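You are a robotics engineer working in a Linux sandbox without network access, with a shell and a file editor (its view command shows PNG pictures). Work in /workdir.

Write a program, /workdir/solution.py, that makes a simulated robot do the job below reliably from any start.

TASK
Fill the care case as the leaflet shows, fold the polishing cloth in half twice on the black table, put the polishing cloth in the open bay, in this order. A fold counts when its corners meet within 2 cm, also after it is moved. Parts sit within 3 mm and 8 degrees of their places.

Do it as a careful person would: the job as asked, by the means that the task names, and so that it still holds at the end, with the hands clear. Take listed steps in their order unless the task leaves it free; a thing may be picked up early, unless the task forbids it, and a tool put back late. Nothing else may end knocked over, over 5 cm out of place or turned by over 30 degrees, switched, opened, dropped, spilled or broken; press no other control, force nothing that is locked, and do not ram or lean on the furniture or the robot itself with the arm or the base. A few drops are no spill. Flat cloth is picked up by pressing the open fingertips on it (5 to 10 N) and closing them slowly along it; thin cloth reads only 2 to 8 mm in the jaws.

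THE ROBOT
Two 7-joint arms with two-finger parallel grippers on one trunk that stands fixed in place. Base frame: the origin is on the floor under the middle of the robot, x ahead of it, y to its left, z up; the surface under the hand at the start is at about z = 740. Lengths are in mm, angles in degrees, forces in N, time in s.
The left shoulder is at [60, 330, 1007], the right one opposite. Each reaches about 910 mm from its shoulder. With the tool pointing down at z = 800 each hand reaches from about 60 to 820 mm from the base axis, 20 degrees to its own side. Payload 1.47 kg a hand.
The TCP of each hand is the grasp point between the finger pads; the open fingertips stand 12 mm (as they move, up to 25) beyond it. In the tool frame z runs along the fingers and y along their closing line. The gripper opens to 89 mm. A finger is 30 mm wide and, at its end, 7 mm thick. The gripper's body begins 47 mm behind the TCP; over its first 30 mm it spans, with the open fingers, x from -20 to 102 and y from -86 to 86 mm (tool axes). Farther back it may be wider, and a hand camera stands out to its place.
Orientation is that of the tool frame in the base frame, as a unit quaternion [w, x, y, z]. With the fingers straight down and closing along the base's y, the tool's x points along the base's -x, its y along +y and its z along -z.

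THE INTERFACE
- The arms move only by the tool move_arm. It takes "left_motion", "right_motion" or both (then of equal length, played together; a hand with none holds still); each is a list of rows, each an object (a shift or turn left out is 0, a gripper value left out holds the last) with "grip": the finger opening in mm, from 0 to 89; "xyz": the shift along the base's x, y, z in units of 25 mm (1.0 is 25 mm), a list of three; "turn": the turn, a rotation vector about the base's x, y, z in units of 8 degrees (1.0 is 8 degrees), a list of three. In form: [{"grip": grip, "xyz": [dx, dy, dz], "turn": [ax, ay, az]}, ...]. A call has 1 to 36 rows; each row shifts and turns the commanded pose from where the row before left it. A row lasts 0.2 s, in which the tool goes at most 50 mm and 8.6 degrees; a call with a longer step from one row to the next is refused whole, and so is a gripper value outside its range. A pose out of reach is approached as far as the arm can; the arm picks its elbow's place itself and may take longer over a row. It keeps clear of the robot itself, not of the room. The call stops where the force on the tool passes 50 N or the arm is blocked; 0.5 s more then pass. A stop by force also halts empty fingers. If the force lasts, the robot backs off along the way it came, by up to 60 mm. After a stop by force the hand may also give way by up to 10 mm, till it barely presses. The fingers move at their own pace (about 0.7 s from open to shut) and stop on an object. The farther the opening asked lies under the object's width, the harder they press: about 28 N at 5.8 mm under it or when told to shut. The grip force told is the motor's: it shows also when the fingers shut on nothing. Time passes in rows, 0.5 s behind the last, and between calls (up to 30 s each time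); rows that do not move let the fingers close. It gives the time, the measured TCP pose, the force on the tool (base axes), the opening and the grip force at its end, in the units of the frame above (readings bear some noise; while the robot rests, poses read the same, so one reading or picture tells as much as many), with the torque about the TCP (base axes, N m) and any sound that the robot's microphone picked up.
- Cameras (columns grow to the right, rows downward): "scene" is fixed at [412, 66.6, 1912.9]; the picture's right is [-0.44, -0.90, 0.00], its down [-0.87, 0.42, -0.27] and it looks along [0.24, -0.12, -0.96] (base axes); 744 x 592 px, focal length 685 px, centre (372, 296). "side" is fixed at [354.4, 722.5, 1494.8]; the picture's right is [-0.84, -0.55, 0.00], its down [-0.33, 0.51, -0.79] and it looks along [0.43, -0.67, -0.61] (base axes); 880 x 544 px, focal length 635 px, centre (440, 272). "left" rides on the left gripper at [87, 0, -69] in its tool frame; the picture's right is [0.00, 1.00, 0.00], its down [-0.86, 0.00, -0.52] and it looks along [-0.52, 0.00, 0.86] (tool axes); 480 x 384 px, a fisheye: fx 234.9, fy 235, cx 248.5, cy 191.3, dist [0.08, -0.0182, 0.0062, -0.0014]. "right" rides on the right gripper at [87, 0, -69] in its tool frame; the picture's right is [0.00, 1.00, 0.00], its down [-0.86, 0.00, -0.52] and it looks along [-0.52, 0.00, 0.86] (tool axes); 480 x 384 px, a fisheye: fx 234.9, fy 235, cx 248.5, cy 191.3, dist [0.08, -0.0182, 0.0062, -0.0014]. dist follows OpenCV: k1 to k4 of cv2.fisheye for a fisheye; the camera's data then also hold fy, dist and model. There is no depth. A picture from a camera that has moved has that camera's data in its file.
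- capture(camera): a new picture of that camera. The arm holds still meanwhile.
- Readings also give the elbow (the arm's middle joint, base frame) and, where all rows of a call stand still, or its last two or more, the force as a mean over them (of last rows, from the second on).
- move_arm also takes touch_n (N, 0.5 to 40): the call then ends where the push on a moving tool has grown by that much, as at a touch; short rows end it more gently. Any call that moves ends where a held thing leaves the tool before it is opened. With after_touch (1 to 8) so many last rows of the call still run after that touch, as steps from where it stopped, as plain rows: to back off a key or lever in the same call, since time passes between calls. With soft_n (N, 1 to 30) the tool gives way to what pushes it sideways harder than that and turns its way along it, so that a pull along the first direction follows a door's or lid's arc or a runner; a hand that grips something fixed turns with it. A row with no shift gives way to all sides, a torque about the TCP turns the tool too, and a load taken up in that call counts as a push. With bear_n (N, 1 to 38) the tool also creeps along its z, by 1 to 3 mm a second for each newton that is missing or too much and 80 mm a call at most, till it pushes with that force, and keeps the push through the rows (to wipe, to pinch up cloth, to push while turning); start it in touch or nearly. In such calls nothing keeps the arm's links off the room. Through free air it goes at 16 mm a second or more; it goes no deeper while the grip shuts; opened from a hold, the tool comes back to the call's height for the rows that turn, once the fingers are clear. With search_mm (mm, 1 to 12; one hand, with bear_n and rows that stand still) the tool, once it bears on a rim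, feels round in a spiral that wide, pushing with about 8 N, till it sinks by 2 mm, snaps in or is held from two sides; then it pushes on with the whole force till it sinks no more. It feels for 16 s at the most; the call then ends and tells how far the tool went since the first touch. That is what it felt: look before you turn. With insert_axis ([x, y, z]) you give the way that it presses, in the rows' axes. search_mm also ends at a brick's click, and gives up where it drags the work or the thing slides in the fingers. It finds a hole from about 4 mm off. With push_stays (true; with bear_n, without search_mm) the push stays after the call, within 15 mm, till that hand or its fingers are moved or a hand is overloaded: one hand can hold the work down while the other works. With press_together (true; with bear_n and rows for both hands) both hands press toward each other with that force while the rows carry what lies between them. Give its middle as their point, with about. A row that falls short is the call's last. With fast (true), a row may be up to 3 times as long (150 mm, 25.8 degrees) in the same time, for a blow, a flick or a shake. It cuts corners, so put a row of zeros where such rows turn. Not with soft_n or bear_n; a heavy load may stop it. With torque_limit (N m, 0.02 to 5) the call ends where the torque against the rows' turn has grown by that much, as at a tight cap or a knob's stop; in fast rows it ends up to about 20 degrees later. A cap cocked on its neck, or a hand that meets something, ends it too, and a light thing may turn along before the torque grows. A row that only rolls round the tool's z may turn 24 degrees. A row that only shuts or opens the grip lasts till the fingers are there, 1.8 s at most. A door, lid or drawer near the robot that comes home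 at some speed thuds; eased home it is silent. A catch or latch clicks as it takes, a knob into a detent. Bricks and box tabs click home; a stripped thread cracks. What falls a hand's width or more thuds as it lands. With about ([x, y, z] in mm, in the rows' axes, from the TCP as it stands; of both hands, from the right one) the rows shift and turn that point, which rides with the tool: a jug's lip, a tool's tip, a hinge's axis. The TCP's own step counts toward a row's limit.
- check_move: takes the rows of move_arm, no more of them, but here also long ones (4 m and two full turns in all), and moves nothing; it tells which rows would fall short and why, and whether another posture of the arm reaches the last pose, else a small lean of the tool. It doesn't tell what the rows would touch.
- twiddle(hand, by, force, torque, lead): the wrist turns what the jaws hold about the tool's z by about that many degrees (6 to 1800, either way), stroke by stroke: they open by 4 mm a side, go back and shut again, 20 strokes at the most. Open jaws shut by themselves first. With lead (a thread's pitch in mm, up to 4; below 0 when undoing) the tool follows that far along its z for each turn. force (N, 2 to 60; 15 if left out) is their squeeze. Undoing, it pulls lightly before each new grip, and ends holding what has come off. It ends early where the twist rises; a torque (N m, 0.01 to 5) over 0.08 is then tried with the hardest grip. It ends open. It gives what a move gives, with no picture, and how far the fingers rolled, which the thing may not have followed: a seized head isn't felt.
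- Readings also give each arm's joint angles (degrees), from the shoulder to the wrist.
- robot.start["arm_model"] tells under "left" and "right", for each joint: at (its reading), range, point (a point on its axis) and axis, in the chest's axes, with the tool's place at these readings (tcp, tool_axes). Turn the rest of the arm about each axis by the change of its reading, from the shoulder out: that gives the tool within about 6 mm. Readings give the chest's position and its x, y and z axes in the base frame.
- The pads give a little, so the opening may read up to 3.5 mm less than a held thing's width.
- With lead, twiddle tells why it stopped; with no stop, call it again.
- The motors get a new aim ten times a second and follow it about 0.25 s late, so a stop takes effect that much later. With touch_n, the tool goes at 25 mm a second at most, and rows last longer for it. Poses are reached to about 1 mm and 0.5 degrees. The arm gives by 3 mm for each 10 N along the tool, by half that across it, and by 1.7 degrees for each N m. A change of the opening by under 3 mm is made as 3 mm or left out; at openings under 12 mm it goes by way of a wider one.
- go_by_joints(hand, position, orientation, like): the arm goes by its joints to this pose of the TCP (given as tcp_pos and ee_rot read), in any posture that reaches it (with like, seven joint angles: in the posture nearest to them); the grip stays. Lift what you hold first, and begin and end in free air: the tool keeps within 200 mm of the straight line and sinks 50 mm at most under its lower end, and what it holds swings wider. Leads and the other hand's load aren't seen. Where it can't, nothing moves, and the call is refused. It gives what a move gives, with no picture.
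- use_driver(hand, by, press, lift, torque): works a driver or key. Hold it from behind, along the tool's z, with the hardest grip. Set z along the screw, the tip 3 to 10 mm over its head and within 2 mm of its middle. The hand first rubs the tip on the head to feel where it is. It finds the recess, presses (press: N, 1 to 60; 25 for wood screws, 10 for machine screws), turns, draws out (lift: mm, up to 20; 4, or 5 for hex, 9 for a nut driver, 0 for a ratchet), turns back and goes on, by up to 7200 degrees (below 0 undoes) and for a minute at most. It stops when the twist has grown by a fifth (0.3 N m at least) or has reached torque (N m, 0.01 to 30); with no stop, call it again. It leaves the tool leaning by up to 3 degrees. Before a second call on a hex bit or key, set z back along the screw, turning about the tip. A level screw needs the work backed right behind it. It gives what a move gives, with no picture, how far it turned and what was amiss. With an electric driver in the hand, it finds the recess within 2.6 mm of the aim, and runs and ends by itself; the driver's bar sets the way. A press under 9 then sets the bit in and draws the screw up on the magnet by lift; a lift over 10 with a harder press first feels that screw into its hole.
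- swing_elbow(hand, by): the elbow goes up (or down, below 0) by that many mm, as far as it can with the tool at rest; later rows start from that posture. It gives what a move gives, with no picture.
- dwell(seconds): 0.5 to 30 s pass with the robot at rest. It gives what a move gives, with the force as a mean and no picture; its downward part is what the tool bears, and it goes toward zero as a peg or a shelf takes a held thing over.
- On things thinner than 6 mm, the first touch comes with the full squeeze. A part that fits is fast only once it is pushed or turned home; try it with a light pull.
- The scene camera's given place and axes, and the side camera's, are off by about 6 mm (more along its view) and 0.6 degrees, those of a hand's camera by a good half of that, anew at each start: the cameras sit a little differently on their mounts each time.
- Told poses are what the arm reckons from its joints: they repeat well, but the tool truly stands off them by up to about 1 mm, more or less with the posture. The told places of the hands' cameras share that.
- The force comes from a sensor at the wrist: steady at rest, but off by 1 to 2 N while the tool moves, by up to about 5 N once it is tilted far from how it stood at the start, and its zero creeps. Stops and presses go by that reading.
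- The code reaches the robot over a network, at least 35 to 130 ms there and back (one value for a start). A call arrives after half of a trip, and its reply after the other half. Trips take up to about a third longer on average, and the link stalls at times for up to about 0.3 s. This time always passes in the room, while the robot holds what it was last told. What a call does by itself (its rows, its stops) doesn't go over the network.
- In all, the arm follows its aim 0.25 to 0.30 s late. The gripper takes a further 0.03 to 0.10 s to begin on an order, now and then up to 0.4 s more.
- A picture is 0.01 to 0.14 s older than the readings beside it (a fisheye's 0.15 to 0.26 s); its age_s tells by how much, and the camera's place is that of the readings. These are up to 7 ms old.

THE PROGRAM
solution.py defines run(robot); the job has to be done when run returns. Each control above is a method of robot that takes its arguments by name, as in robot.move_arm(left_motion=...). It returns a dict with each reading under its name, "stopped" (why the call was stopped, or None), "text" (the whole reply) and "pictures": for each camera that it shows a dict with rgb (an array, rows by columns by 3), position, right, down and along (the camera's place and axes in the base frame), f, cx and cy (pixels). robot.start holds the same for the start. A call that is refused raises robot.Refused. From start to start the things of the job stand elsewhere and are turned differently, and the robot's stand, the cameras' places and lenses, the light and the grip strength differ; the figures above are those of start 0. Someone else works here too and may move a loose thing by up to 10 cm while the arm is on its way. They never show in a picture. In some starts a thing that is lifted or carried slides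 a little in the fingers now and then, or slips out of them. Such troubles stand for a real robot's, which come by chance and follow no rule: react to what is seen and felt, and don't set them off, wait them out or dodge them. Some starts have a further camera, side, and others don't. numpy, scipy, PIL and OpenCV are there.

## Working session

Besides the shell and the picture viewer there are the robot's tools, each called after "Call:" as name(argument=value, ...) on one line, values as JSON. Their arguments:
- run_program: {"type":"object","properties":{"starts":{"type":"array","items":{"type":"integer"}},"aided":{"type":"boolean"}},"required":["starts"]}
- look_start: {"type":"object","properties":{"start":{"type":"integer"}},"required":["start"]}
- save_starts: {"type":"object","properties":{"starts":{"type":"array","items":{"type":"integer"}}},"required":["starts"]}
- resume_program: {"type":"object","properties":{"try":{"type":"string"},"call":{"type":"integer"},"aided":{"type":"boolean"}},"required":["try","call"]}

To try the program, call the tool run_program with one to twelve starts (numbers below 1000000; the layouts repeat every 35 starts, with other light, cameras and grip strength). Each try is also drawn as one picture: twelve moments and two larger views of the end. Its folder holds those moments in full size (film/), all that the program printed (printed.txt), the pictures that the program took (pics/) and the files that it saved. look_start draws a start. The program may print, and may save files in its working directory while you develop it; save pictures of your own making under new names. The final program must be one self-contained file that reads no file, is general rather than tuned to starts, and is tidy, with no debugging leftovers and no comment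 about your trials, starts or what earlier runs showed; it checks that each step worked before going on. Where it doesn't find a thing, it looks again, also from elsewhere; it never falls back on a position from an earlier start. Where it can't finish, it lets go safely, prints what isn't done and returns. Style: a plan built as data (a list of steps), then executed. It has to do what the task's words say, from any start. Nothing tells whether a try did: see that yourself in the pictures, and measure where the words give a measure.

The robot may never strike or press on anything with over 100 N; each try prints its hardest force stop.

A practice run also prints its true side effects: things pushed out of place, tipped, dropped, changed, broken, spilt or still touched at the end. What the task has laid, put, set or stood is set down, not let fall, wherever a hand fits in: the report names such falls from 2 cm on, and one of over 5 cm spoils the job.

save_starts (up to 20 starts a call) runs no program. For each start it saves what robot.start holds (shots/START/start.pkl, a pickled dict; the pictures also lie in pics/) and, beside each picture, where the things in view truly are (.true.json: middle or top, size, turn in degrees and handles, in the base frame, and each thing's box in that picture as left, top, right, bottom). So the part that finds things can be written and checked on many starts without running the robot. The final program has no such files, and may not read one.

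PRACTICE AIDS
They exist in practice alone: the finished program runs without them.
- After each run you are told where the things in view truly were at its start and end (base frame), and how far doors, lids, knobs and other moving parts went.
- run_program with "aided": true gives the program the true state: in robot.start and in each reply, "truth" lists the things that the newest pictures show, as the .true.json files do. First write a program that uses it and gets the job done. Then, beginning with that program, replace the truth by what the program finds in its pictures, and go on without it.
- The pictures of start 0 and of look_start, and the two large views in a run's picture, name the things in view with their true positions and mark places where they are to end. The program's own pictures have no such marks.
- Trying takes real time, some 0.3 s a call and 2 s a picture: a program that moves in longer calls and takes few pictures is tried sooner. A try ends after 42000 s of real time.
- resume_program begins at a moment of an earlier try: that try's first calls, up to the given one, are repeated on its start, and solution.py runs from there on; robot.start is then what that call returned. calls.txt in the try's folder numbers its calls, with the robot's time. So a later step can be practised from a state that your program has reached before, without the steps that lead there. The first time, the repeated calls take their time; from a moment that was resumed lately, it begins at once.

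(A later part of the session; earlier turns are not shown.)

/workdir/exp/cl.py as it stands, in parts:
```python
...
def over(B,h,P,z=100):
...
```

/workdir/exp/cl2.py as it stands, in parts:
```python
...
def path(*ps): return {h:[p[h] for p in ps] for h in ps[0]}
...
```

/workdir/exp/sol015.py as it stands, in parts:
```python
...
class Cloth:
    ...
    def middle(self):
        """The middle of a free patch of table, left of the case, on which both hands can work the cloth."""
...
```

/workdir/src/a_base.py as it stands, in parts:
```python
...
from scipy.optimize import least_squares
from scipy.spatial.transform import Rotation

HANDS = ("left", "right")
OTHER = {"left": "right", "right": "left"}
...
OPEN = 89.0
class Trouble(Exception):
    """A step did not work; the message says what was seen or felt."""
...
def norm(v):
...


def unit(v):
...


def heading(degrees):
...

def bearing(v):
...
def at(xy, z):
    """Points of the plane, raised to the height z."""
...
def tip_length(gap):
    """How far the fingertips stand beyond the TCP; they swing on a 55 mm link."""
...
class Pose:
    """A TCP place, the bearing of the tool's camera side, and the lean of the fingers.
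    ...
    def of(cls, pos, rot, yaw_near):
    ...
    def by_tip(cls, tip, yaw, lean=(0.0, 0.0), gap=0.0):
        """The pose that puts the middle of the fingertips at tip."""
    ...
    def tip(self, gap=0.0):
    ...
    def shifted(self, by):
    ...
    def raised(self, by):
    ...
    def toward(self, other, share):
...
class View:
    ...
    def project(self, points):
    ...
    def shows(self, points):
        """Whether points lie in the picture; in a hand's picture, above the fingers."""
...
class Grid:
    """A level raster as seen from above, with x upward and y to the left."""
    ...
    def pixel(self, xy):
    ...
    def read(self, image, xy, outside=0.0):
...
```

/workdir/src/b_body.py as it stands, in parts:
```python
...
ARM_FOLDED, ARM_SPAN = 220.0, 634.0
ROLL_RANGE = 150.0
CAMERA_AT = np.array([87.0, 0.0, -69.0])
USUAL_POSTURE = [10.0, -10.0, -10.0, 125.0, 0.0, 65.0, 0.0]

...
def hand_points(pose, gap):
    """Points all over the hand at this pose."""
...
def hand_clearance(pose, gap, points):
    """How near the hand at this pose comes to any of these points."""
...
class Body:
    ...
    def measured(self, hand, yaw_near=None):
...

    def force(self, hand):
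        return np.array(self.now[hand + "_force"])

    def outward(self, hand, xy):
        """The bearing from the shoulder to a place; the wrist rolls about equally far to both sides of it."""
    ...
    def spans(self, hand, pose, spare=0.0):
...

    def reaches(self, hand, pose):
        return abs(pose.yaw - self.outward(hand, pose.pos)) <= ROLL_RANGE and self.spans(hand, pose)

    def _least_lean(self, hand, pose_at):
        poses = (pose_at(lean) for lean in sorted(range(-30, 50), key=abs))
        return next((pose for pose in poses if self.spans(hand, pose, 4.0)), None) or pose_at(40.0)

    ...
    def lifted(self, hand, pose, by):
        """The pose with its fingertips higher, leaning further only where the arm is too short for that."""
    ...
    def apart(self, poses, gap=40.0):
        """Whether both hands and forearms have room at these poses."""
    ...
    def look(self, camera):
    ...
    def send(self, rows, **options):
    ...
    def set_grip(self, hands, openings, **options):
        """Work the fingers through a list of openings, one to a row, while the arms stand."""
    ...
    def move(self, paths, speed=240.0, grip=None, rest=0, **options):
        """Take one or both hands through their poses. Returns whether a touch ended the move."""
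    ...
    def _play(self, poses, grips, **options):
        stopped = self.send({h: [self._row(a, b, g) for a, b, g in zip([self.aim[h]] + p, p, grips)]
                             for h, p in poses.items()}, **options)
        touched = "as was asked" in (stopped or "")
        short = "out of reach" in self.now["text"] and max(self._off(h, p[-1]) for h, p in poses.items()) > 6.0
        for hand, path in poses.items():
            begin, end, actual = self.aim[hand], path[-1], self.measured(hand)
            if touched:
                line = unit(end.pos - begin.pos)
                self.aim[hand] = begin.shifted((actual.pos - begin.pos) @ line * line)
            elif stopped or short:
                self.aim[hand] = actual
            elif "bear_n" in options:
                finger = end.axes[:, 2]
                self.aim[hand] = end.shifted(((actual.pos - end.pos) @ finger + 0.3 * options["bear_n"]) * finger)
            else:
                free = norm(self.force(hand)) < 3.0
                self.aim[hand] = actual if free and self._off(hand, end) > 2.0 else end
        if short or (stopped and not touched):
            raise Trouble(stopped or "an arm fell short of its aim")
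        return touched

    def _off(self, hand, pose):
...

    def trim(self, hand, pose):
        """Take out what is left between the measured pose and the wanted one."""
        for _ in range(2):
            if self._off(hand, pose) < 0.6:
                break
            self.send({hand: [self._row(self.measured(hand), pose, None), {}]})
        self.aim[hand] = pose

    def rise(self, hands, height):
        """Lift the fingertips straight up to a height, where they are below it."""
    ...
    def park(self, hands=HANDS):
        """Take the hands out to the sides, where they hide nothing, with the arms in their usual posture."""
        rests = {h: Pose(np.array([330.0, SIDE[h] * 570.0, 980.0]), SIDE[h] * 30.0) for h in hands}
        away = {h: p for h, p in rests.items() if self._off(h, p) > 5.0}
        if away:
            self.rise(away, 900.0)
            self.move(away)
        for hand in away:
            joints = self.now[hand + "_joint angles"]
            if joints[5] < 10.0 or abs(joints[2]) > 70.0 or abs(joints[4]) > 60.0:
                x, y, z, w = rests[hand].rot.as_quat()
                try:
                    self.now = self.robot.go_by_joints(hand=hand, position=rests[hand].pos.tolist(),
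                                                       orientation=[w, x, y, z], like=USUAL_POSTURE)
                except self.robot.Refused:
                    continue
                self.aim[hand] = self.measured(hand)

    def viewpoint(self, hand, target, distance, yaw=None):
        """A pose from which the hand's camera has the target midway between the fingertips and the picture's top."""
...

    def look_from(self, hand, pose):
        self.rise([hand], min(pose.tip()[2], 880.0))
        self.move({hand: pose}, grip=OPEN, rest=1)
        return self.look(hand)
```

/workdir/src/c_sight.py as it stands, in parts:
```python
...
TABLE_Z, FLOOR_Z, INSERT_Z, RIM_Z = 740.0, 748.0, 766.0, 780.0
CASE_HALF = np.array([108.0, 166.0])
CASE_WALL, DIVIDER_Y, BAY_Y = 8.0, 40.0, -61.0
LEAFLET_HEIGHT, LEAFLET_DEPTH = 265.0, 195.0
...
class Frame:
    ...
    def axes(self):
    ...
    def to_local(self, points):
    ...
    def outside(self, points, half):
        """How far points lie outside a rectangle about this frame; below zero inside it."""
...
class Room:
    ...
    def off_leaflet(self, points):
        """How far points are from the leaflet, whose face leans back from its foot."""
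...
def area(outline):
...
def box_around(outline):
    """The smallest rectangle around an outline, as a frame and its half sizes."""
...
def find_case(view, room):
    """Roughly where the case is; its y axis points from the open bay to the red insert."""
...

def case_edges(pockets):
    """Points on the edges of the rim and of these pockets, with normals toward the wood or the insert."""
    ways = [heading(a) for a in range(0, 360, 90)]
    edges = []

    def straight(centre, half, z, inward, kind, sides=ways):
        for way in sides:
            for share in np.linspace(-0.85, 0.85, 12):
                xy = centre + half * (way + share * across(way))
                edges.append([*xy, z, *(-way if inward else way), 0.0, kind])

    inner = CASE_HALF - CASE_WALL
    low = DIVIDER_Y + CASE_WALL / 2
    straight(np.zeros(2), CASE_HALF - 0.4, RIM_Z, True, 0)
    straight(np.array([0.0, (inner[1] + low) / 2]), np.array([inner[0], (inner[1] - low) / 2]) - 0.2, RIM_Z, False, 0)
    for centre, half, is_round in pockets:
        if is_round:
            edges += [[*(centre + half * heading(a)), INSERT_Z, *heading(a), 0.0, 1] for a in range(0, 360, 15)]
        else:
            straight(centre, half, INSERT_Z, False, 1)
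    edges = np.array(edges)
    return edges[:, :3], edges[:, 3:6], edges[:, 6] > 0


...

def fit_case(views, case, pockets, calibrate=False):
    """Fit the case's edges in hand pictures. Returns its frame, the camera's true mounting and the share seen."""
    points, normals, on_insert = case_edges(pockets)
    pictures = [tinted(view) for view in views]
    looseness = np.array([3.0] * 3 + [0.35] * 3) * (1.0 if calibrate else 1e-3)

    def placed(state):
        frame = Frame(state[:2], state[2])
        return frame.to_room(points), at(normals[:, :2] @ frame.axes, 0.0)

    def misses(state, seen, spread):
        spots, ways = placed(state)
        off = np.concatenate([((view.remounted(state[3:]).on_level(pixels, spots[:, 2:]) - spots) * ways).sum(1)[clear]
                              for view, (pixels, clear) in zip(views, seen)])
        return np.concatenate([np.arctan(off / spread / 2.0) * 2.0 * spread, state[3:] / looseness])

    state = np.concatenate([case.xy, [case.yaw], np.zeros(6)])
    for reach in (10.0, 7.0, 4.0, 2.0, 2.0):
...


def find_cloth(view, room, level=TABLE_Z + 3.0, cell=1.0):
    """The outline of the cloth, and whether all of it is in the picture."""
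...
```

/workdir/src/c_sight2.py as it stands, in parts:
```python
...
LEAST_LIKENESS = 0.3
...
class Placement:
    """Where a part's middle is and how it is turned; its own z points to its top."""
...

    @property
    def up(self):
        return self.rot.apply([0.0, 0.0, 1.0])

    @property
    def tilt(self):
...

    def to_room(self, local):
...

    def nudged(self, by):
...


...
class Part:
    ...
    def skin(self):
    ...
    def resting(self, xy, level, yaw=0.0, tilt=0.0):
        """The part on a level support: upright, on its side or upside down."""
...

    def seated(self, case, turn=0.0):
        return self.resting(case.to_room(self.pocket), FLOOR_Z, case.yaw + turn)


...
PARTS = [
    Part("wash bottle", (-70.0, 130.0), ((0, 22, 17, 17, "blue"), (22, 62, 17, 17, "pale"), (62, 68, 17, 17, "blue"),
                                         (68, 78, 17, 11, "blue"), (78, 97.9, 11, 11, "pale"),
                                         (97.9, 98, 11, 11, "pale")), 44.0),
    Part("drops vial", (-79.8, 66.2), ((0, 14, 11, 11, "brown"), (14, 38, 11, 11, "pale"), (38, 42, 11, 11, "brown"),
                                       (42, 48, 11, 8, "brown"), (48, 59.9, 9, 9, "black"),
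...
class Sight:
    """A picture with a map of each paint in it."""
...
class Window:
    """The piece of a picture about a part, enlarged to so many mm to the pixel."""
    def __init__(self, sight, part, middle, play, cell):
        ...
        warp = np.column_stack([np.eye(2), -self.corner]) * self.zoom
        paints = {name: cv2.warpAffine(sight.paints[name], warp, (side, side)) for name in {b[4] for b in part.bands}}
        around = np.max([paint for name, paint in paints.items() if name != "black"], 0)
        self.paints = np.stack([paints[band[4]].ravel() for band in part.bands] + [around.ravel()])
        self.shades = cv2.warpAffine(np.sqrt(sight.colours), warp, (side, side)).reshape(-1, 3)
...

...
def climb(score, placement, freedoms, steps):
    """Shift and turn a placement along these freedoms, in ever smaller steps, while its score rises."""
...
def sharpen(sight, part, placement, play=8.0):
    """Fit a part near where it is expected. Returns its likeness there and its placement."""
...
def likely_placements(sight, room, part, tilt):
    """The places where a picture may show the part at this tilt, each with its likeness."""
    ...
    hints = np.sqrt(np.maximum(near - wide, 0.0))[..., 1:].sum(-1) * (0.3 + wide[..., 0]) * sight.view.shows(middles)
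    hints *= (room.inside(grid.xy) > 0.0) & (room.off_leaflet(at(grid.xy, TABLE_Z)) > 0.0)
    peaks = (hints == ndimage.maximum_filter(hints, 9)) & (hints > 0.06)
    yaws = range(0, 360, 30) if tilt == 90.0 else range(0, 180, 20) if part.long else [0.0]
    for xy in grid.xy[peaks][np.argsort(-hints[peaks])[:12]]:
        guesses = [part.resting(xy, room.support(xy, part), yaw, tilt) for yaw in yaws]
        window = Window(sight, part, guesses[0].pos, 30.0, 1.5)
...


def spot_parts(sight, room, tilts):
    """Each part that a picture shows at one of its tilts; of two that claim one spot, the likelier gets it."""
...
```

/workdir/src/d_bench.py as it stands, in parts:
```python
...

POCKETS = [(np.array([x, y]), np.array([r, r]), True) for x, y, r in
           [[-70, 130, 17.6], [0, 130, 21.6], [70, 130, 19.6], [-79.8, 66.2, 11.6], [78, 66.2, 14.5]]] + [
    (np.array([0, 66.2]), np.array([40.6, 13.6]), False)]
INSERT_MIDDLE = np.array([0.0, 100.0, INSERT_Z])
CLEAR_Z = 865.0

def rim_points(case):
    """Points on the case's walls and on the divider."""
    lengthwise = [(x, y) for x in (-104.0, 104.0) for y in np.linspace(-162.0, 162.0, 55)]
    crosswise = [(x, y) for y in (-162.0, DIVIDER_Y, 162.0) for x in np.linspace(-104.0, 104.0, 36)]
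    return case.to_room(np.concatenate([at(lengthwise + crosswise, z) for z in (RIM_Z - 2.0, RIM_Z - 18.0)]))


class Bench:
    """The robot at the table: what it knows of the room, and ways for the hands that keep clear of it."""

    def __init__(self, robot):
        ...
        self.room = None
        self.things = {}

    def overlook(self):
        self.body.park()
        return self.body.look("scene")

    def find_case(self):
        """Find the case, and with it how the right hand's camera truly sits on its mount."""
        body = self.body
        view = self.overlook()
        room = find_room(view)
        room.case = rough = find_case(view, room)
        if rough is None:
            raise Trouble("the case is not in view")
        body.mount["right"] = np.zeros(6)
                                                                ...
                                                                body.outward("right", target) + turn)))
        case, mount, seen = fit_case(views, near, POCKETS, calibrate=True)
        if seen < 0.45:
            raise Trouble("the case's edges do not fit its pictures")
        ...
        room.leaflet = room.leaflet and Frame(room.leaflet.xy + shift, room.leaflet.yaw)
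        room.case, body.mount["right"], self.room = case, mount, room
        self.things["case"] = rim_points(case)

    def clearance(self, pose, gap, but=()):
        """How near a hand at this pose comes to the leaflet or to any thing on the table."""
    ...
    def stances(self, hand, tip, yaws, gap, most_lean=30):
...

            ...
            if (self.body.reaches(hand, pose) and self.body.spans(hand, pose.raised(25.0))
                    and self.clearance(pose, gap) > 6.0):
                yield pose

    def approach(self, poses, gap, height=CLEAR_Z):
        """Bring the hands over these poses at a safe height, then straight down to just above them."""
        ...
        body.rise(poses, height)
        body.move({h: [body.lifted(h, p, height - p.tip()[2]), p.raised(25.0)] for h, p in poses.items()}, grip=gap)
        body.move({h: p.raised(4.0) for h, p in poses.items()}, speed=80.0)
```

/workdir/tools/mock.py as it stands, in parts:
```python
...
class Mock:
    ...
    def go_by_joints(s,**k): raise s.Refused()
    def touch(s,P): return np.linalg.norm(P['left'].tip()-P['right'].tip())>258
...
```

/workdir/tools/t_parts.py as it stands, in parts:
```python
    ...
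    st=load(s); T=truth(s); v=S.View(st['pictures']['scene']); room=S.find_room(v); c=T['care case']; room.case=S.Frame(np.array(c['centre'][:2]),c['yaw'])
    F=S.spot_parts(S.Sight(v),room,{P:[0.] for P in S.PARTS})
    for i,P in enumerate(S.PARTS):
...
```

View /workdir/view/a.png

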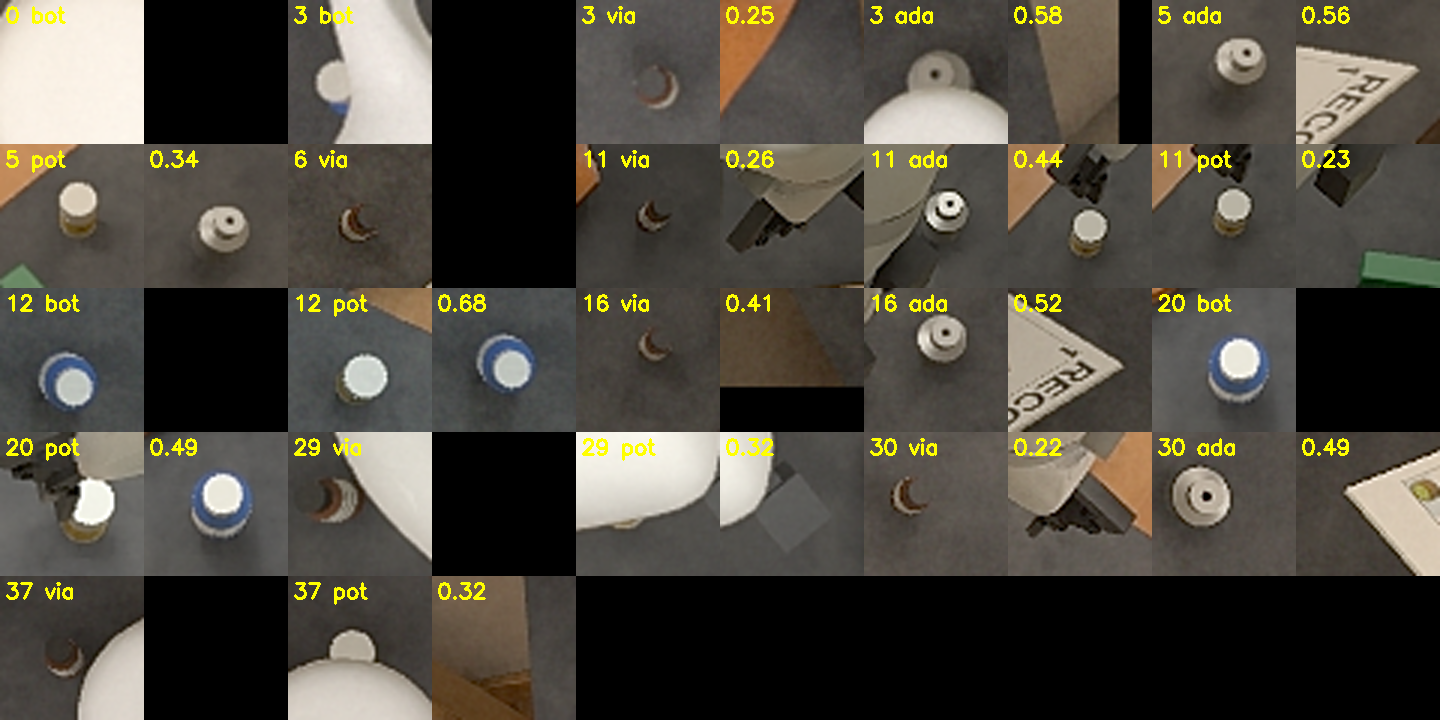

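```bash
cd /workdir; python - <<'EOF'
s=open('src/c_sight2.py').read()
s=s.replace('''        paints = {name: cv2.warpAffine(sight.paints[name], warp, (side, side)) for name in {b[4] for b in part.bands}}
        around = np.max([paint for name, paint in paints.items() if name != "black"], 0)
''','''        paints = {name: cv2.warpAffine(paint, warp, (side, side), borderValue=1.0) for name, paint in sight.paints.items()}
        around = np.max([paints[name] for name in ("blue", "pale", "lime", "green")]
                        + [0.6 * paints[band[4]] for band in part.bands if band[4] != "black"], 0)
''')
s=s.replace('''    hints *= (room.inside(grid.xy) > 0.0) & (room.off_leaflet(at(grid.xy, TABLE_Z)) > 0.0)
    peaks = (hints == ndimage.maximum_filter(hints, 9)) & (hints > 0.06)
    yaws = range(0, 360, 30) if tilt == 90.0 else range(0, 180, 20) if part.long else [0.0]
    for xy in grid.xy[peaks][np.argsort(-hints[peaks])[:12]]:
''','''    peaks = (hints == ndimage.maximum_filter(hints, 9)) & (hints > 0.05) & (room.inside(grid.xy) > 0.0)
    spots = middles[peaks][np.argsort(-hints[peaks])]
    spots = spots[room.off_leaflet(np.linspace(spots, sight.view.pos, 60)).min(0, initial=99.0) > 0.0]
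    yaws = range(0, 360, 30) if tilt == 90.0 else range(0, 180, 20) if part.long else [0.0]
    for xy in spots[:12, :2]:
''')
a=s.index('def spot_parts(')
s=s[:a]+'''def spot_parts(sight, room, tilts, known):
    """Each part that a picture shows at one of its tilts; of two that claim one spot, the likelier gets it."""
    claims = [(1.0, placement, part) for part, placement in known.items()]
    claims += [(*find, part) for part, own in tilts.items() for tilt in own
               for find in likely_placements(sight, room, part, tilt)]
    found, taken = {}, []
    for likeness, placement, part in sorted(claims, key=lambda claim: -claim[0]):
        shape = cv2.convexHull(sight.view.project(placement.to_room(part.skin)).astype(np.float32))
        free = all(cv2.intersectConvexConvex(shape, other)[0] < 0.4 * min(area(shape), area(other)) for other in taken)
        if likeness > LEAST_LIKENESS and part not in found and free:
            found[part] = (likeness, placement)
            taken.append(shape)
    return {part: find for part, find in found.items() if part not in known}


def triangulate(sights, part, placement):
    """Fit a part whose height and tilt are not known in several pictures. Returns its likeness and its placement."""
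    ray = np.append(unit(sights[0].view.pos - placement.pos), np.zeros(3))
    windows = [Window(sight, part, placement.pos + 25.0 * ray[:3], 45.0, 1.2) for sight in sights]

    def likeness(tried):
        return np.prod([window.likeness(tried) for window in windows]) ** (1.0 / len(windows))

    start = max((placement.nudged(rise * ray) for rise in range(-24, 72, 4)), key=likeness)
    best, placement = climb(likeness, start, range(6), (6.0, 3.0, 1.5, 0.7))
    if not part.long:
        turn = Rotation.from_euler("xz", [placement.tilt, bearing(placement.up) + 90.0], degrees=True)
        placement = Placement(placement.pos, turn)
    return best, placement
'''
s=s.replace('''    def seated(self, case, turn=0.0):
        return self.resting(case.to_room(self.pocket), FLOOR_Z, case.yaw + turn)
''','''    def seated(self, case):
        return self.resting(case.to_room(self.pocket), FLOOR_Z, case.yaw)
''')
s=s.replace('''    @property
    def grip_width(self):
        return 2.0 * next(band[3] for band in self.bands if band[1] > self.grip_height + 2.0)

''','')
open('src/c_sight2.py','w').write(s)

s=open('src/c_sight.py').read()
s=s.replace('''def case_edges(pockets):
    """Points on the edges of the rim and of these pockets, with normals toward the wood or the insert."""''','''def case_edges(parts):
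    """Points on the edges of the rim and of these parts' pockets, with normals toward the wood or the insert."""''')
s=s.replace('''    for centre, half, is_round in pockets:
        if is_round:
            edges += [[*(centre + half * heading(a)), INSERT_Z, *heading(a), 0.0, 1] for a in range(0, 360, 15)]
        else:
            straight(centre, half, INSERT_Z, False, 1)
''','''    for part in parts:
        half = part.half + POCKET_PLAY
        if part.long:
            straight(part.pocket, half, INSERT_Z, False, 1)
        else:
            edges += [[*(part.pocket + half * heading(a)), INSERT_Z, *heading(a), 0.0, 1] for a in range(0, 360, 15)]
''')
s=s.replace('CASE_WALL, DIVIDER_Y, BAY_Y = 8.0, 40.0, -61.0','CASE_WALL, DIVIDER_Y, BAY_Y, POCKET_PLAY = 8.0, 40.0, -61.0, 0.6')
s=s.replace('def fit_case(views, case, pockets, calibrate=False):','def fit_case(views, case, missing, calibrate=False):').replace('points, normals, on_insert = case_edges(pockets)','points, normals, on_insert = case_edges(missing)')
s=s.replace('''    def straight(centre, half, z, inward, kind, sides=ways):
        for way in sides:''','''    def straight(centre, half, z, inward, kind):
        for way in ways:''')
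open('src/c_sight.py','w').write(s)

s=open('src/b_body.py').read()
s=s.replace('''            begin, end, actual = self.aim[hand], path[-1], self.measured(hand)
''','''            begin, end = self.aim[hand], path[-1]
            actual = self.measured(hand, min(path, key=lambda pose: self._off(hand, pose)).yaw)
''')
s=s.replace("self._off(hand, end) > 2.0 else end","self._off(hand, end) > 3.5 else end")
s=s.replace('''    def reaches(self, hand, pose):
        return abs(pose.yaw - self.outward(hand, pose.pos)) <= ROLL_RANGE and self.spans(hand, pose)
''','''    def reaches(self, hand, pose):
        """Whether the arm gets there without a joint at its end and without its wrist bending over backward."""
        out = self.outward(hand, pose.pos)
        most_lean = max(12.0, (norm((pose.pos - self.shoulder[hand])[:2]) - 480.0) / 5.0)
        return abs(pose.yaw - out) <= ROLL_RANGE and pose.lean @ heading(out) <= most_lean and self.spans(hand, pose)
''')
s=s.replace('''        for hand in away:
            joints = self.now[hand + "_joint angles"]
            if joints[5] < 10.0 or abs(joints[2]) > 70.0 or abs(joints[4]) > 60.0:
                x, y, z, w = rests[hand].rot.as_quat()
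                try:
                    self.now = self.robot.go_by_joints(hand=hand, position=rests[hand].pos.tolist(),
                                                       orientation=[w, x, y, z], like=USUAL_POSTURE)
                except self.robot.Refused:
                    continue
                self.aim[hand] = self.measured(hand)
''','''        for hand in hands:
            joints = self.now[hand + "_joint angles"]
            if joints[5] < 10.0 or abs(joints[2]) > 40.0 or abs(joints[4]) > 25.0:
                self.unwind(hand, rests[hand])

    def unwind(self, hand, pose):
        """Go to a pose by the joints, into the usual posture."""
        x, y, z, w = pose.rot.as_quat()
        try:
            self.now = self.robot.go_by_joints(hand=hand, position=pose.pos.tolist(), orientation=[w, x, y, z],
                                               like=USUAL_POSTURE)
        except self.robot.Refused:
            return
        self.aim[hand] = self.measured(hand, pose.yaw)
''')
s=s.replace('''    def trim(self, hand, pose):''','''    def feel_in(self, hand, width, force):
        """Feel round for the hole under what the hand holds, and push it down into it."""
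        self.send({hand: [{}] * 3}, bear_n=force, search_mm=width, insert_axis=[0.0, 0.0, -1.0])
        self.aim[hand] = self.measured(hand)

    def trim(self, hand, pose):''')
s=s.replace('''    def look_from(self, hand, pose):
        self.rise([hand], min(pose.tip()[2], 880.0))
        self.move({hand: pose}, grip=OPEN, rest=1)
        return self.look(hand)''','''    def look_from(self, hand, pose):
        self.rise([hand], min(pose.tip()[2], 880.0))
        self.move({hand: pose}, speed=TRAVEL, grip=OPEN, rest=2)
        return self.look(hand)''')
s=s.replace("ROLL_RANGE = 150.0\n","ROLL_RANGE = 150.0\nTRAVEL = 240.0\n")
open('src/b_body.py','w').write(s)

s=open('src/d_bench.py').read()
a=s.index('POCKETS = '); b=s.index('INSERT_MIDDLE')
s=s[:a]+s[b:]
a=s.index('def rim_points'); b=s.index('class Bench')
s=s[:a]+'''def rim_points(case):
    """Points along the upper edges of the case's walls and of the divider."""
    edges = [np.linspace([-CASE_HALF[0], y], [CASE_HALF[0], y], 50) for y in DIVIDER_Y + np.array([-0.5, 0.5]) * CASE_WALL]
    for half in (CASE_HALF, CASE_HALF - CASE_WALL):
        corners = half * [[1, 1], [-1, 1], [-1, -1], [1, -1], [1, 1]]
        edges += [np.linspace(a, b, 70) for a, b in itertools.pairwise(corners)]
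    return case.to_room(at(np.concatenate(edges), RIM_Z))


'''+s[b:]
s=s.replace('''        self.things = {}

    def overlook(self):
        self.body.park()
        return self.body.look("scene")
''','''        self.things = {}
        self.seated = []
        self.scene_error = np.zeros(3)

    @property
    def missing(self):
        return [part for part in PARTS if part not in self.seated]

    def overlook(self):
        self.body.park()
        view = self.body.look("scene")
        view.pos -= self.scene_error
        return view
''')
s=s.replace("fit_case(views, near, POCKETS, calibrate=True)","fit_case(views, near, self.missing, calibrate=True)")
s=s.replace('''        if seen < 0.45:''','''        if seen < 0.35:''')
s=s.replace('''        room.case, body.mount["right"], self.room = case, mount, room
        self.things["case"] = rim_points(case)
''','''        self.scene_error -= at(shift, 0.0)
        body.mount["right"], self.room = mount, room
        self.note_case(case)

    def note_case(self, case):
        self.room.case, self.things["case"] = case, rim_points(case)
        for part in self.seated:
            self.things[part] = part.seated(case).to_room(part.skin)

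    def case_is_in_place(self, view):
        """Fit the case in a picture of the right hand's; false if it is no longer about where it was."""
        case, _, seen = fit_case([view], self.room.case, self.missing)
        if seen > 0.25:
            self.note_case(case)
        return seen > 0.25
''')
s=s.replace("and self.clearance(pose, gap) > 6.0):","and self.clearance(pose, gap) > 3.0):")
s=s.replace('''        body.move({h: [body.lifted(h, p, height - p.tip()[2]), p.raised(25.0)] for h, p in poses.items()}, grip=gap)
        body.move({h: p.raised(4.0) for h, p in poses.items()}, speed=80.0)''','''        body.move({h: [body.lifted(h, p, height - p.tip()[2]), p.raised(25.0)] for h, p in poses.items()}, grip=gap)
        body.move({h: p.raised(4.0) for h, p in poses.items()}, speed=80.0)
        for hand, pose in poses.items():
            body.trim(hand, pose.raised(4.0), 1.5)''')
open('src/d_bench.py','w').write(s)
s=open('src/b_body.py').read()
s=s.replace("def trim(self, hand, pose):","def trim(self, hand, pose, within=0.6):").replace("if self._off(hand, pose) < 0.6:","if self._off(hand, pose) < within:")
s=s.replace("self.move({hand: pose}, speed=TRAVEL, grip=OPEN, rest=2)","self.move({hand: pose}, grip=OPEN, rest=1)").replace("TRAVEL = 240.0\n","")
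open('src/b_body.py','w').write(s)
EOF
cat > src/e_parts.py <<'EOF'


# ---------------------------------------------------------------- the parts

STEEP_PITCHES = [0, 8, -8, 16, -16, 24, -24]
ALL_PITCHES = STEEP_PITCHES + [sign * pitch for pitch in (35, 50, 60, 70, 90, 115, 150, 165, 180) for sign in (1, -1)]
LETTING_GO = 5.0


@dataclass(frozen=True)
class Grip:
    """A way to hold a part: the angle from its downward axis to the fingers, and whether by the ends of its length."""
    part: Part
    pitch: float
    by_ends: bool = False

    @property
    def from_above(self):
        return abs(self.pitch) < 45.0

    @property
    def width(self):
        if self.from_above and not self.by_ends:
            return 2.0 * next(band[3] for band in self.part.bands if band[1] > self.part.grip_height + 2.0)
        return 2.0 * self.part.half[0 if self.by_ends else 1]

    def poses(self, placement, yaw_near):
        """The hand's poses all round the part at which its closing line is about level."""
        part = self.part
        spins = np.arange(0.0, 360.0, 180.0 if part.long else 15.0) + 90.0 * self.by_ends
        spot = placement.to_room([0.0, 0.0, part.grip_height - part.height / 2 if self.from_above else 1.0])
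        depth = (0.0 if self.from_above else min(6.0, part.half[1] - 9.0)) - tip_length(self.width)
        for spin in spins:
            rot = placement.rot * Rotation.from_euler("xyz", [180.0, self.pitch, spin], degrees=True)
            _, closing, finger = rot.as_matrix().T
            if abs(closing[2]) < (0.45 if part.long else 0.2) and finger[2] < -0.3:
                yield Pose.of(spot + depth * finger, rot, yaw_near)


@dataclass(frozen=True)
class Stance:
    """A hand's pose at a part, how far its fingers open there, and how far it must stay above that pose."""
    cost: float
    pose: Pose
    gap: float
    short: float
    placement: Placement


@dataclass(frozen=True)
class Transfer:
    hand: str
    grip: Grip
    pick: Stance
    put: Stance
    into_case: bool


class Kit:
    """Finds the parts and brings them into their pockets."""

    def __init__(self, bench):
        self.bench, self.body = bench, bench.body
        self.places = {}
        self.doubts = []
        self.heap = np.zeros((0, 3))
        self.lost_at = None
        self.holding = None

    # -- looking

    def note(self, part, placement):
        self.places[part] = placement
        self.bench.things[part] = placement.to_room(part.skin)

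    def forget(self, part):
        self.places.pop(part, None)
        self.bench.things.pop(part, None)

    def scan(self, view, wanted=None):
        """Note the parts that a picture shows; the wanted one may also have fallen over."""
        bench, sight = self.bench, Sight(view)
        found = spot_parts(sight, bench.room, {p: (0.0, 90.0, 180.0) if p is wanted else (0.0,) for p in bench.missing},
                           {part: part.seated(bench.room.case) for part in bench.seated})
        for part, (likeness, placement) in list(found.items()):
            before = self.places.get(part)
            if any(p is part and norm(pos - placement.pos) < 30.0 for p, pos in self.doubts) and likeness < 0.6:
                del found[part]
            elif before is None or likeness > 0.65 or (view.shows(before.pos) and (part is wanted or likeness > 0.45)):
                self.note(part, placement)
        return sight, found

    def views_of_table(self):
        """Pictures from the scene camera and from the hands, first of where a part was lost."""
        body, room = self.body, self.bench.room
        spots = [(np.array([room.near + ahead, room.left - aside]), 400.0) for aside in range(210, 1200, 290)
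                 for ahead in (130.0, 340.0)]
        if self.lost_at is not None:
            spots = [(self.lost_at, 330.0)] + sorted(spots, key=lambda spot: norm(spot[0] - self.lost_at))
        for i, (xy, distance) in enumerate(spots):
            if i == (self.lost_at is not None):
                yield self.bench.overlook()
            hand = "left" if xy[1] > 0.0 else "right"
            pose = body.viewpoint(hand, at(xy, TABLE_Z), distance)
            if body.spans(hand, pose) and self.bench.clearance(pose, OPEN) > 10.0:
                body.park([OTHER[hand]])
                yield body.look_from(hand, pose)

    def take_stock(self):
        """Find the heap of cloth and the parts, before anything is carried past them."""
        for i, view in enumerate(itertools.islice(self.views_of_table(), 7)):
            self.scan(view)
            outline, _ = find_cloth(view, self.bench.room, TABLE_Z + 12.0, 3.0)
            if i == 0 and outline is not None:
                self.heap = heap_points(outline)
            if i >= 2 and len(self.places) == len(self.bench.missing):
                break

    def search(self, part):
        for view in self.views_of_table():
            self.scan(view, part)
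            if part in self.places:
                return
        self.doubts = []
        raise Trouble(f"the {part.name} is nowhere to be seen")

    def measure(self, hand, part, pose):
        """Look closely from a pose. Returns whether the part is there and now known well enough to be taken."""
        body, room, expected = self.body, self.bench.room, self.places[part]
        sight, found = self.scan(body.look_from(hand, pose), part)
        if part in found and norm(found[part][1].pos - expected.pos) > 45.0:
            return False
        likeness, placement = sharpen(sight, part, found[part][1] if part in found else expected)
        on_table = room.case.outside(placement.pos, CASE_HALF) > 10.0 and self.off_heap(placement.pos) > 5.0
        if not (on_table and placement.tilt < 1.0 and likeness > 0.5):
            out = body.outward(hand, placement.pos)
            aside = body.viewpoint(hand, placement.pos, 260.0, pose.yaw - np.copysign(110.0, pose.yaw - out))
            if self.bench.clearance(aside, OPEN) > 10.0:
                likeness, placement = triangulate([sight, Sight(body.look_from(hand, aside))], part, placement)
        if likeness < LEAST_LIKENESS:
            self.doubts.append((part, expected.pos))
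            self.lost_at = expected.pos[:2]
            self.forget(part)
            return False
        self.note(part, placement)
        return True

    def off_heap(self, xy):
        return np.linalg.norm(self.heap[:, :2] - xy[..., None, :2], axis=-1).min(-1, initial=999.0)

    # -- planning

    def stance(self, hand, grip, placement, taking):
        """The least awkward pose for taking or for leaving a part, or None."""
        body, bench, part = self.body, self.bench, grip.part
        out = body.outward(hand, placement.pos)
        support = bench.room.support(placement.pos[:2], part)
        sunk = support == FLOOR_Z and bench.room.case.to_local(placement.pos)[1] > DIVIDER_Y
        options = ([(24.0, 0.0, 0.0), (12.0, 0.0, 2.0), (6.0, 0.0, 4.0), (6.0, 5.0, 7.0)] if taking else
                   [(LETTING_GO, short, short / 3.0) for short in (0.0, 3.0, 6.0, 9.0)[:4 if sunk else 1]])
        found = []
        for pose in grip.poses(placement, out):
            if not (body.reaches(hand, pose) and body.spans(hand, pose.raised(125.0))):
                continue
            for wider, short, cost in options:
                gap, low = min(grip.width + wider, OPEN), pose.raised(short)
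                room = min(bench.clearance(p, gap, [part]) for p in (low, low.raised(30.0)))
                if room > 1.2 and hand_points(low, grip.width)[:, 2].min() > (INSERT_Z if sunk else support) + 0.8:
                    cost += (norm(pose.lean) / 10.0 + abs(pose.yaw - out) / 70.0 + abs(pose.yaw - body.aim[hand].yaw) / 150.0
                             + max(5.0 - room, 0.0) / 1.5 + max(4.0 - hand_clearance(low, gap, self.heap), 0.0) / 3.0)
                    found.append(Stance(cost, pose, gap, short, placement))
                    break
        return min(found, key=lambda stance: stance.cost, default=None)

    def free_spots(self, hand, part, near):
        """Places on the bare table, with room all round, that this hand and the right one reach."""
        bench = self.bench
        places = Grid([bench.room.near + 250.0, 0.0], np.array([200.0, 600.0]), 20.0).xy.reshape(-1, 2)
        far = {h: np.linalg.norm(places - self.body.shoulder[h][:2], axis=1) for h in HANDS}
        places = places[bench.room.free(places, 45.0) & (far["right"] > 380.0) & (np.maximum(far["right"], far[hand]) < 675.0)]
        things = np.concatenate([self.heap] + [points[::4] for thing, points in bench.things.items() if thing is not part])
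        room = np.minimum(np.linalg.norm(places[:, None] - things[:, :2], axis=-1).min(1), bench.room.inside(places) + 10.0)
        order = np.argsort(np.linalg.norm(places - near[:2], axis=1) + 10.0 * np.maximum(55.0 + part.half[0] - room, 0.0))
        return places[order[room[order] > part.half[0] + 12.0]][:24:8]

    def goals(self, part):
        """Where to take a part, best first: into its pocket, upright within the right hand's reach, or on its side."""
        now = self.places[part]
        yield "right", STEEP_PITCHES, [part.seated(self.bench.room.case)]
        hands = sorted(HANDS, key=lambda hand: norm(now.pos - self.body.shoulder[hand]))
        for tilt in (0.0, 90.0):
            for hand in hands:
                yield hand, ALL_PITCHES, [part.resting(xy, TABLE_Z, self.body.outward("right", xy) + turn, tilt)
                                          for xy in self.free_spots(hand, part, now.pos)
                                          for turn in ((0.0, 45.0, 90.0, 135.0, 180.0) if tilt or part.long else (0.0,))]

    def plan(self, part):
        for rank, (hand, pitches, goals) in enumerate(self.goals(part)):
            best = (np.inf, None)
            for pitch, by_ends in itertools.product(pitches, (False, True) if part.long and rank else (False,)):
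                grip = Grip(part, pitch, by_ends)
                if self.places[part].tilt < 5.0 and abs(pitch) / 5.0 > best[0]:
                    break
                pick = self.stance(hand, grip, self.places[part], True)
                for put in (self.stance(hand, grip, goal, False) for goal in goals) if pick else ():
                    if put and pick.cost + put.cost + 5.0 * by_ends < best[0]:
                        best = (pick.cost + put.cost + 5.0 * by_ends, Transfer(hand, grip, pick, put, rank == 0))
                        break
            if best[1]:
                return best[1]
        raise Trouble(f"no hand can take the {part.name} where it is")

    # -- handling

    def is_seated(self, part):
        return part in self.bench.seated

    def advance(self, part):
        """Bring a part into its pocket, or to a place from which that can be done."""
        transfer = self.close_in(part)
        self.take(transfer)
        self.carry(transfer)
        if transfer.into_case:
            self.insert(transfer)
        else:
            self.set_down(transfer)

    def hover(self, transfer):
        pose = transfer.pick.pose
        top = self.bench.things[transfer.grip.part][:, 2].max()
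        return pose.raised(max(top + 35.0, TABLE_Z + 80.0) - pose.tip(OPEN)[2])

    def close_in(self, part):
        """Bring a hand over the part and measure it from there."""
        body = self.body
        for _ in range(6):
            if part not in self.places:
                self.search(part)
            first = self.plan(part)
            hand, hover = first.hand, self.hover(first)
            if hand == "right" or not body.apart({"left": hover, "right": body.aim["right"]}):
                body.park([OTHER[hand]])
            elif body.aim["right"].pos[1] > -150.0:
                body.park(["right"])
            self.bench.fly(hand, hover, OPEN)
            if self.measure(hand, part, hover):
                transfer = self.plan(part)
                if transfer.hand == hand:
                    return transfer
        raise Trouble(f"the {part.name} is not where it was seen")

    def take(self, transfer):
        body, hand, grip, pick = self.body, transfer.hand, transfer.grip, transfer.pick
        above = self.hover(transfer).raised(-22.0)
        self.bench.fly(hand, above, pick.gap)
        body.trim(hand, above)
        self.lost_at = pick.pose.pos[:2]
        self.forget(grip.part)
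        if body.move({hand: pick.pose.raised(pick.short)}, speed=25.0, touch_n=6.0):
            raise Trouble(f"the hand met something on its way down to the {grip.part.name}")
        body.set_grip(hand, [grip.width - 6.0])
        if abs(body.gap(hand) - grip.width + 1.0) > 3.6:
            raise Trouble(f"the fingers closed without the {grip.part.name}")
        self.holding = transfer

    def carry(self, transfer):
        """Take the part to just above its goal, no higher than the things on the way ask for."""
        body, bench, hand, pick = self.body, self.bench, transfer.hand, transfer.pick
        start, end = body.aim[hand], transfer.put.pose
        load = (pick.placement.to_room(transfer.grip.part.skin[::5]) - start.pos) @ start.axes
        things = KDTree(np.concatenate([self.heap, *bench.things.values()]))

        def risen(pose, floor):
            return pose.raised(floor - (pose.pos + load @ pose.axes.T)[:, 2].min())

        def clear(pose):
            return (things.query(pose.pos + load @ pose.axes.T)[0].min() > 18.0
                    and bench.clearance(pose, transfer.grip.width) > 3.0)

        shares = np.linspace(0.0, 1.0, 3 + int(max(norm(end.pos - start.pos) / 25.0, abs(end.yaw - start.yaw) / 12.0)))
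        for bow in (0.0, 70.0, 140.0):
            way = [start.toward(end, s).shifted([-bow * np.sin(np.pi * s), 0.0, 0.0]) for s in shares]
            floors = np.array([next((z for z in (765.0, 800.0, 828.0, 866.0) if clear(risen(p, z))), np.inf) for p in way])
            if np.isfinite(floors[1:-1]).all():
                break
        floors = ndimage.maximum_filter1d(np.minimum(floors, 866.0), 3)
        floors = np.minimum(np.maximum.accumulate(floors), np.maximum.accumulate(floors[::-1])[::-1])
        way = [risen(pose, floor) for pose, floor in zip(way, floors)]
        body.move({hand: way[0]}, speed=100.0)
        body.move({hand: way[1:]}, speed=180.0, rest=1)

    def lower(self, hand, pose, above, short=0.0):
        """Lower the held part by touch. Returns how far above the pose the hand has stopped."""
        body = self.body
        body.move({hand: pose.raised(above)}, speed=80.0)
        body.trim(hand, pose.raised(above))
        body.move({hand: pose.raised(short or -5.0)}, speed=25.0, touch_n=4.0)
        return body.measured(hand).pos[2] - pose.pos[2]

    def release(self, transfer):
        body, hand = self.body, transfer.hand
        body.set_grip(hand, [min(transfer.grip.width + LETTING_GO + 8.0 * (not transfer.into_case), OPEN)])
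        self.holding = None
        top = transfer.put.placement.to_room(transfer.grip.part.skin)[:, 2].max()
        body.move({hand: body.aim[hand].raised(top + 30.0 - body.aim[hand].tip()[2])}, speed=80.0)

    def set_down(self, transfer):
        self.lower(transfer.hand, transfer.put.pose, 20.0)
        self.release(transfer)
        self.note(transfer.grip.part, transfer.put.placement)

    def insert(self, transfer):
        """Look at the case once more, lower the part into its pocket, and make sure that it is down."""
        body, bench, part, put = self.body, self.bench, transfer.grip.part, transfer.put
        if not bench.case_is_in_place(body.look("right")):
            self.put_aside()
            bench.find_case()
            return
        goal = part.seated(bench.room.case)
        pose = min(transfer.grip.poses(goal, put.pose.yaw), key=lambda p: abs(p.yaw - put.pose.yaw))
        pose = pose.raised(transfer.pick.short)
        high = self.lower("right", pose, INSERT_Z - FLOOR_Z + 16.0, max(put.short - transfer.pick.short, 0.0))
        for width in (4.0, 9.0):
            if high > max(put.short + 2.5, 2.0 * width - 6.0):
                body.feel_in("right", width, 10.0)
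                high = body.measured("right").pos[2] - pose.pos[2]
        self.release(transfer)
        if abs(high) < 2.0 or self.pressed_home(part, pose):
            bench.seated.append(part)
            bench.note_case(bench.room.case)
        else:
            self.note(part, goal.nudged(np.array([0.0, 0.0, INSERT_Z - FLOOR_Z, 0.0, 0.0, 0.0])))

    def pressed_home(self, part, pose):
        """Press on the part's top with shut fingers. Returns whether it is as low as a seated one."""
        body = self.body
        top = Pose.by_tip(at(self.bench.room.case.to_room(part.pocket), FLOOR_Z + part.height), pose.yaw, pose.lean)
        top = top.raised(min(15.0, part.half[1]) * np.sin(np.radians(norm(pose.lean))))
        body.move({"right": top.raised(26.0)}, speed=80.0, grip=0.0, rest=2)
        body.move({"right": top.raised(-7.0)}, speed=25.0, touch_n=8.0)
        high = body.measured("right").pos[2] - top.pos[2]
        body.move({"right": top.raised(30.0)}, speed=80.0)
        return abs(high) < 3.5

    def put_aside(self):
        """Stand the held part on a free spot of the table."""
        transfer = self.holding
        hand, grip, part = transfer.hand, transfer.grip, transfer.grip.part
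        here = self.body.aim[hand]
        goals = [part.resting(xy, TABLE_Z, bearing(transfer.put.placement.rot.apply([1.0, 0.0, 0.0])),
                              transfer.put.placement.tilt) for xy in self.free_spots(hand, part, transfer.pick.pose.pos)]
        put = next(filter(None, (self.stance(hand, grip, goal, False) for goal in goals)), transfer.pick)
        transfer = replace(transfer, put=put, into_case=False)
        height = CLEAR_Z + 60.0
        self.body.move({hand: [self.body.lifted(hand, p, height - p.tip()[2]) for p in (here, put.pose)]}, speed=180.0)
        self.set_down(transfer)

    def let_go(self):
        """After a trouble: set down a part that is still held, or note where it got lost, and lift the hands."""
        body, transfer = self.body, self.holding
        if transfer and abs(body.gap(transfer.hand) - transfer.grip.width + 1.0) < 3.6 and not body.slipped:
            self.put_aside()
        elif transfer:
            self.lost_at, self.doubts = body.aim[transfer.hand].pos[:2], []
        self.holding = None
        for hand in HANDS:
            if body.aim[hand].tip()[2] < CLEAR_Z - 1.0:
                body.set_grip(hand, [min(body.gap(hand) + 12.0, OPEN)])
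                body.rise([hand], CLEAR_Z)
EOF
python - <<'EOF'
s=open('/workdir/src/d_bench.py').read()
s=s.replace('''class Bench:''','''def heap_points(outline):
    """Points over a heap of cloth with this outline, which rises toward its middle."""
    grid = Grid(box_around(outline)[0].xy, 320.0, 10.0)
    inside = cv2.fillPoly(np.zeros(grid.shape, np.uint8), [np.round(grid.pixel(outline)).astype(np.int32)], 1)
    depth = cv2.distanceTransform(inside, cv2.DIST_L2, 3) * grid.cell
    return at(grid.xy, TABLE_Z + np.minimum(1.3 * depth, 58.0))[inside > 0]


class Bench:''')
s=s.replace('''    def approach(self''','''    def fly(self, hand, pose, gap):
        """Take an empty hand to a pose above the things; by way of a safe height unless it is close by."""
        body = self.body
        here = body.aim[hand]
        way = [pose]
        if min(self.clearance(here.toward(pose, share), OPEN) for share in np.linspace(0.0, 1.0, 25)) < 8.0 or (
                norm(here.pos[:2] - pose.pos[:2]) > 60.0):
            way = [body.lifted(hand, p, max(CLEAR_Z - p.tip()[2], 0.0)) for p in (here, pose)] + way
        body.move({hand: way}, grip=gap)

    def approach(self''')
open('/workdir/src/d_bench.py','w').write(s)
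s=open('/workdir/src/a_base.py').read()
s=s.replace("from scipy.spatial.transform","from scipy.spatial import KDTree\nfrom scipy.spatial.transform")
open('/workdir/src/a_base.py','w').write(s)
s=open('/workdir/src/b_body.py').read()
s=s.replace('''    def force(self, hand):''','''    @property
    def slipped(self):
        return "left the tool" in (self.now["stopped"] or "")

    def force(self, hand):''')
s=s.replace('''        self.rise([hand], min(pose.tip()[2], 880.0))
        self.move({hand: pose}, grip=OPEN, rest=1)
        return self.look(hand)''','''        self.rise([hand], min(pose.tip()[2], 880.0))
        self.move({hand: pose}, grip=OPEN, rest=int(self._off(hand, pose) > 5.0))
        return self.look(hand)''')
open('/workdir/src/b_body.py','w').write(s)
EOF
cd tools; sed -i 's/{P:\[0.\] for P in S.PARTS})/{P:[0.] for P in S.PARTS},{})/' t_parts.py; python t_parts.py
```

```text
groove wash bottle [0.37, 0.4, 0.49, 0.49, 0.5, 0.51, 0.53, 0.55] bad [0, 0, 0]
stylus drops vial [0.26, 0.34, 0.34, 0.37, 0.37, 0.39, 0.4, 0.41] bad [0, 0, 0, 0.22, 0.25, 0.34, 0.45]
bubble level [0.41, 0.48, 0.49, 0.49, 0.56, 0.58, 0.59, 0.59] bad [0, 0]
singles adapter [0.43, 0.46, 0.47, 0.49, 0.52, 0.54, 0.57, 0.59] bad [0.44]
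tip putty pot [0.31, 0.39, 0.4, 0.42, 0.46, 0.51, 0.51, 0.52] bad [0.25, 0.31, 0.32, 0.33, 0.33, 0.66]
groove brush [0.23, 0.3, 0.31, 0.48, 0.57, 0.59, 0.66, 0.66] bad []
0.7892742455005646
```

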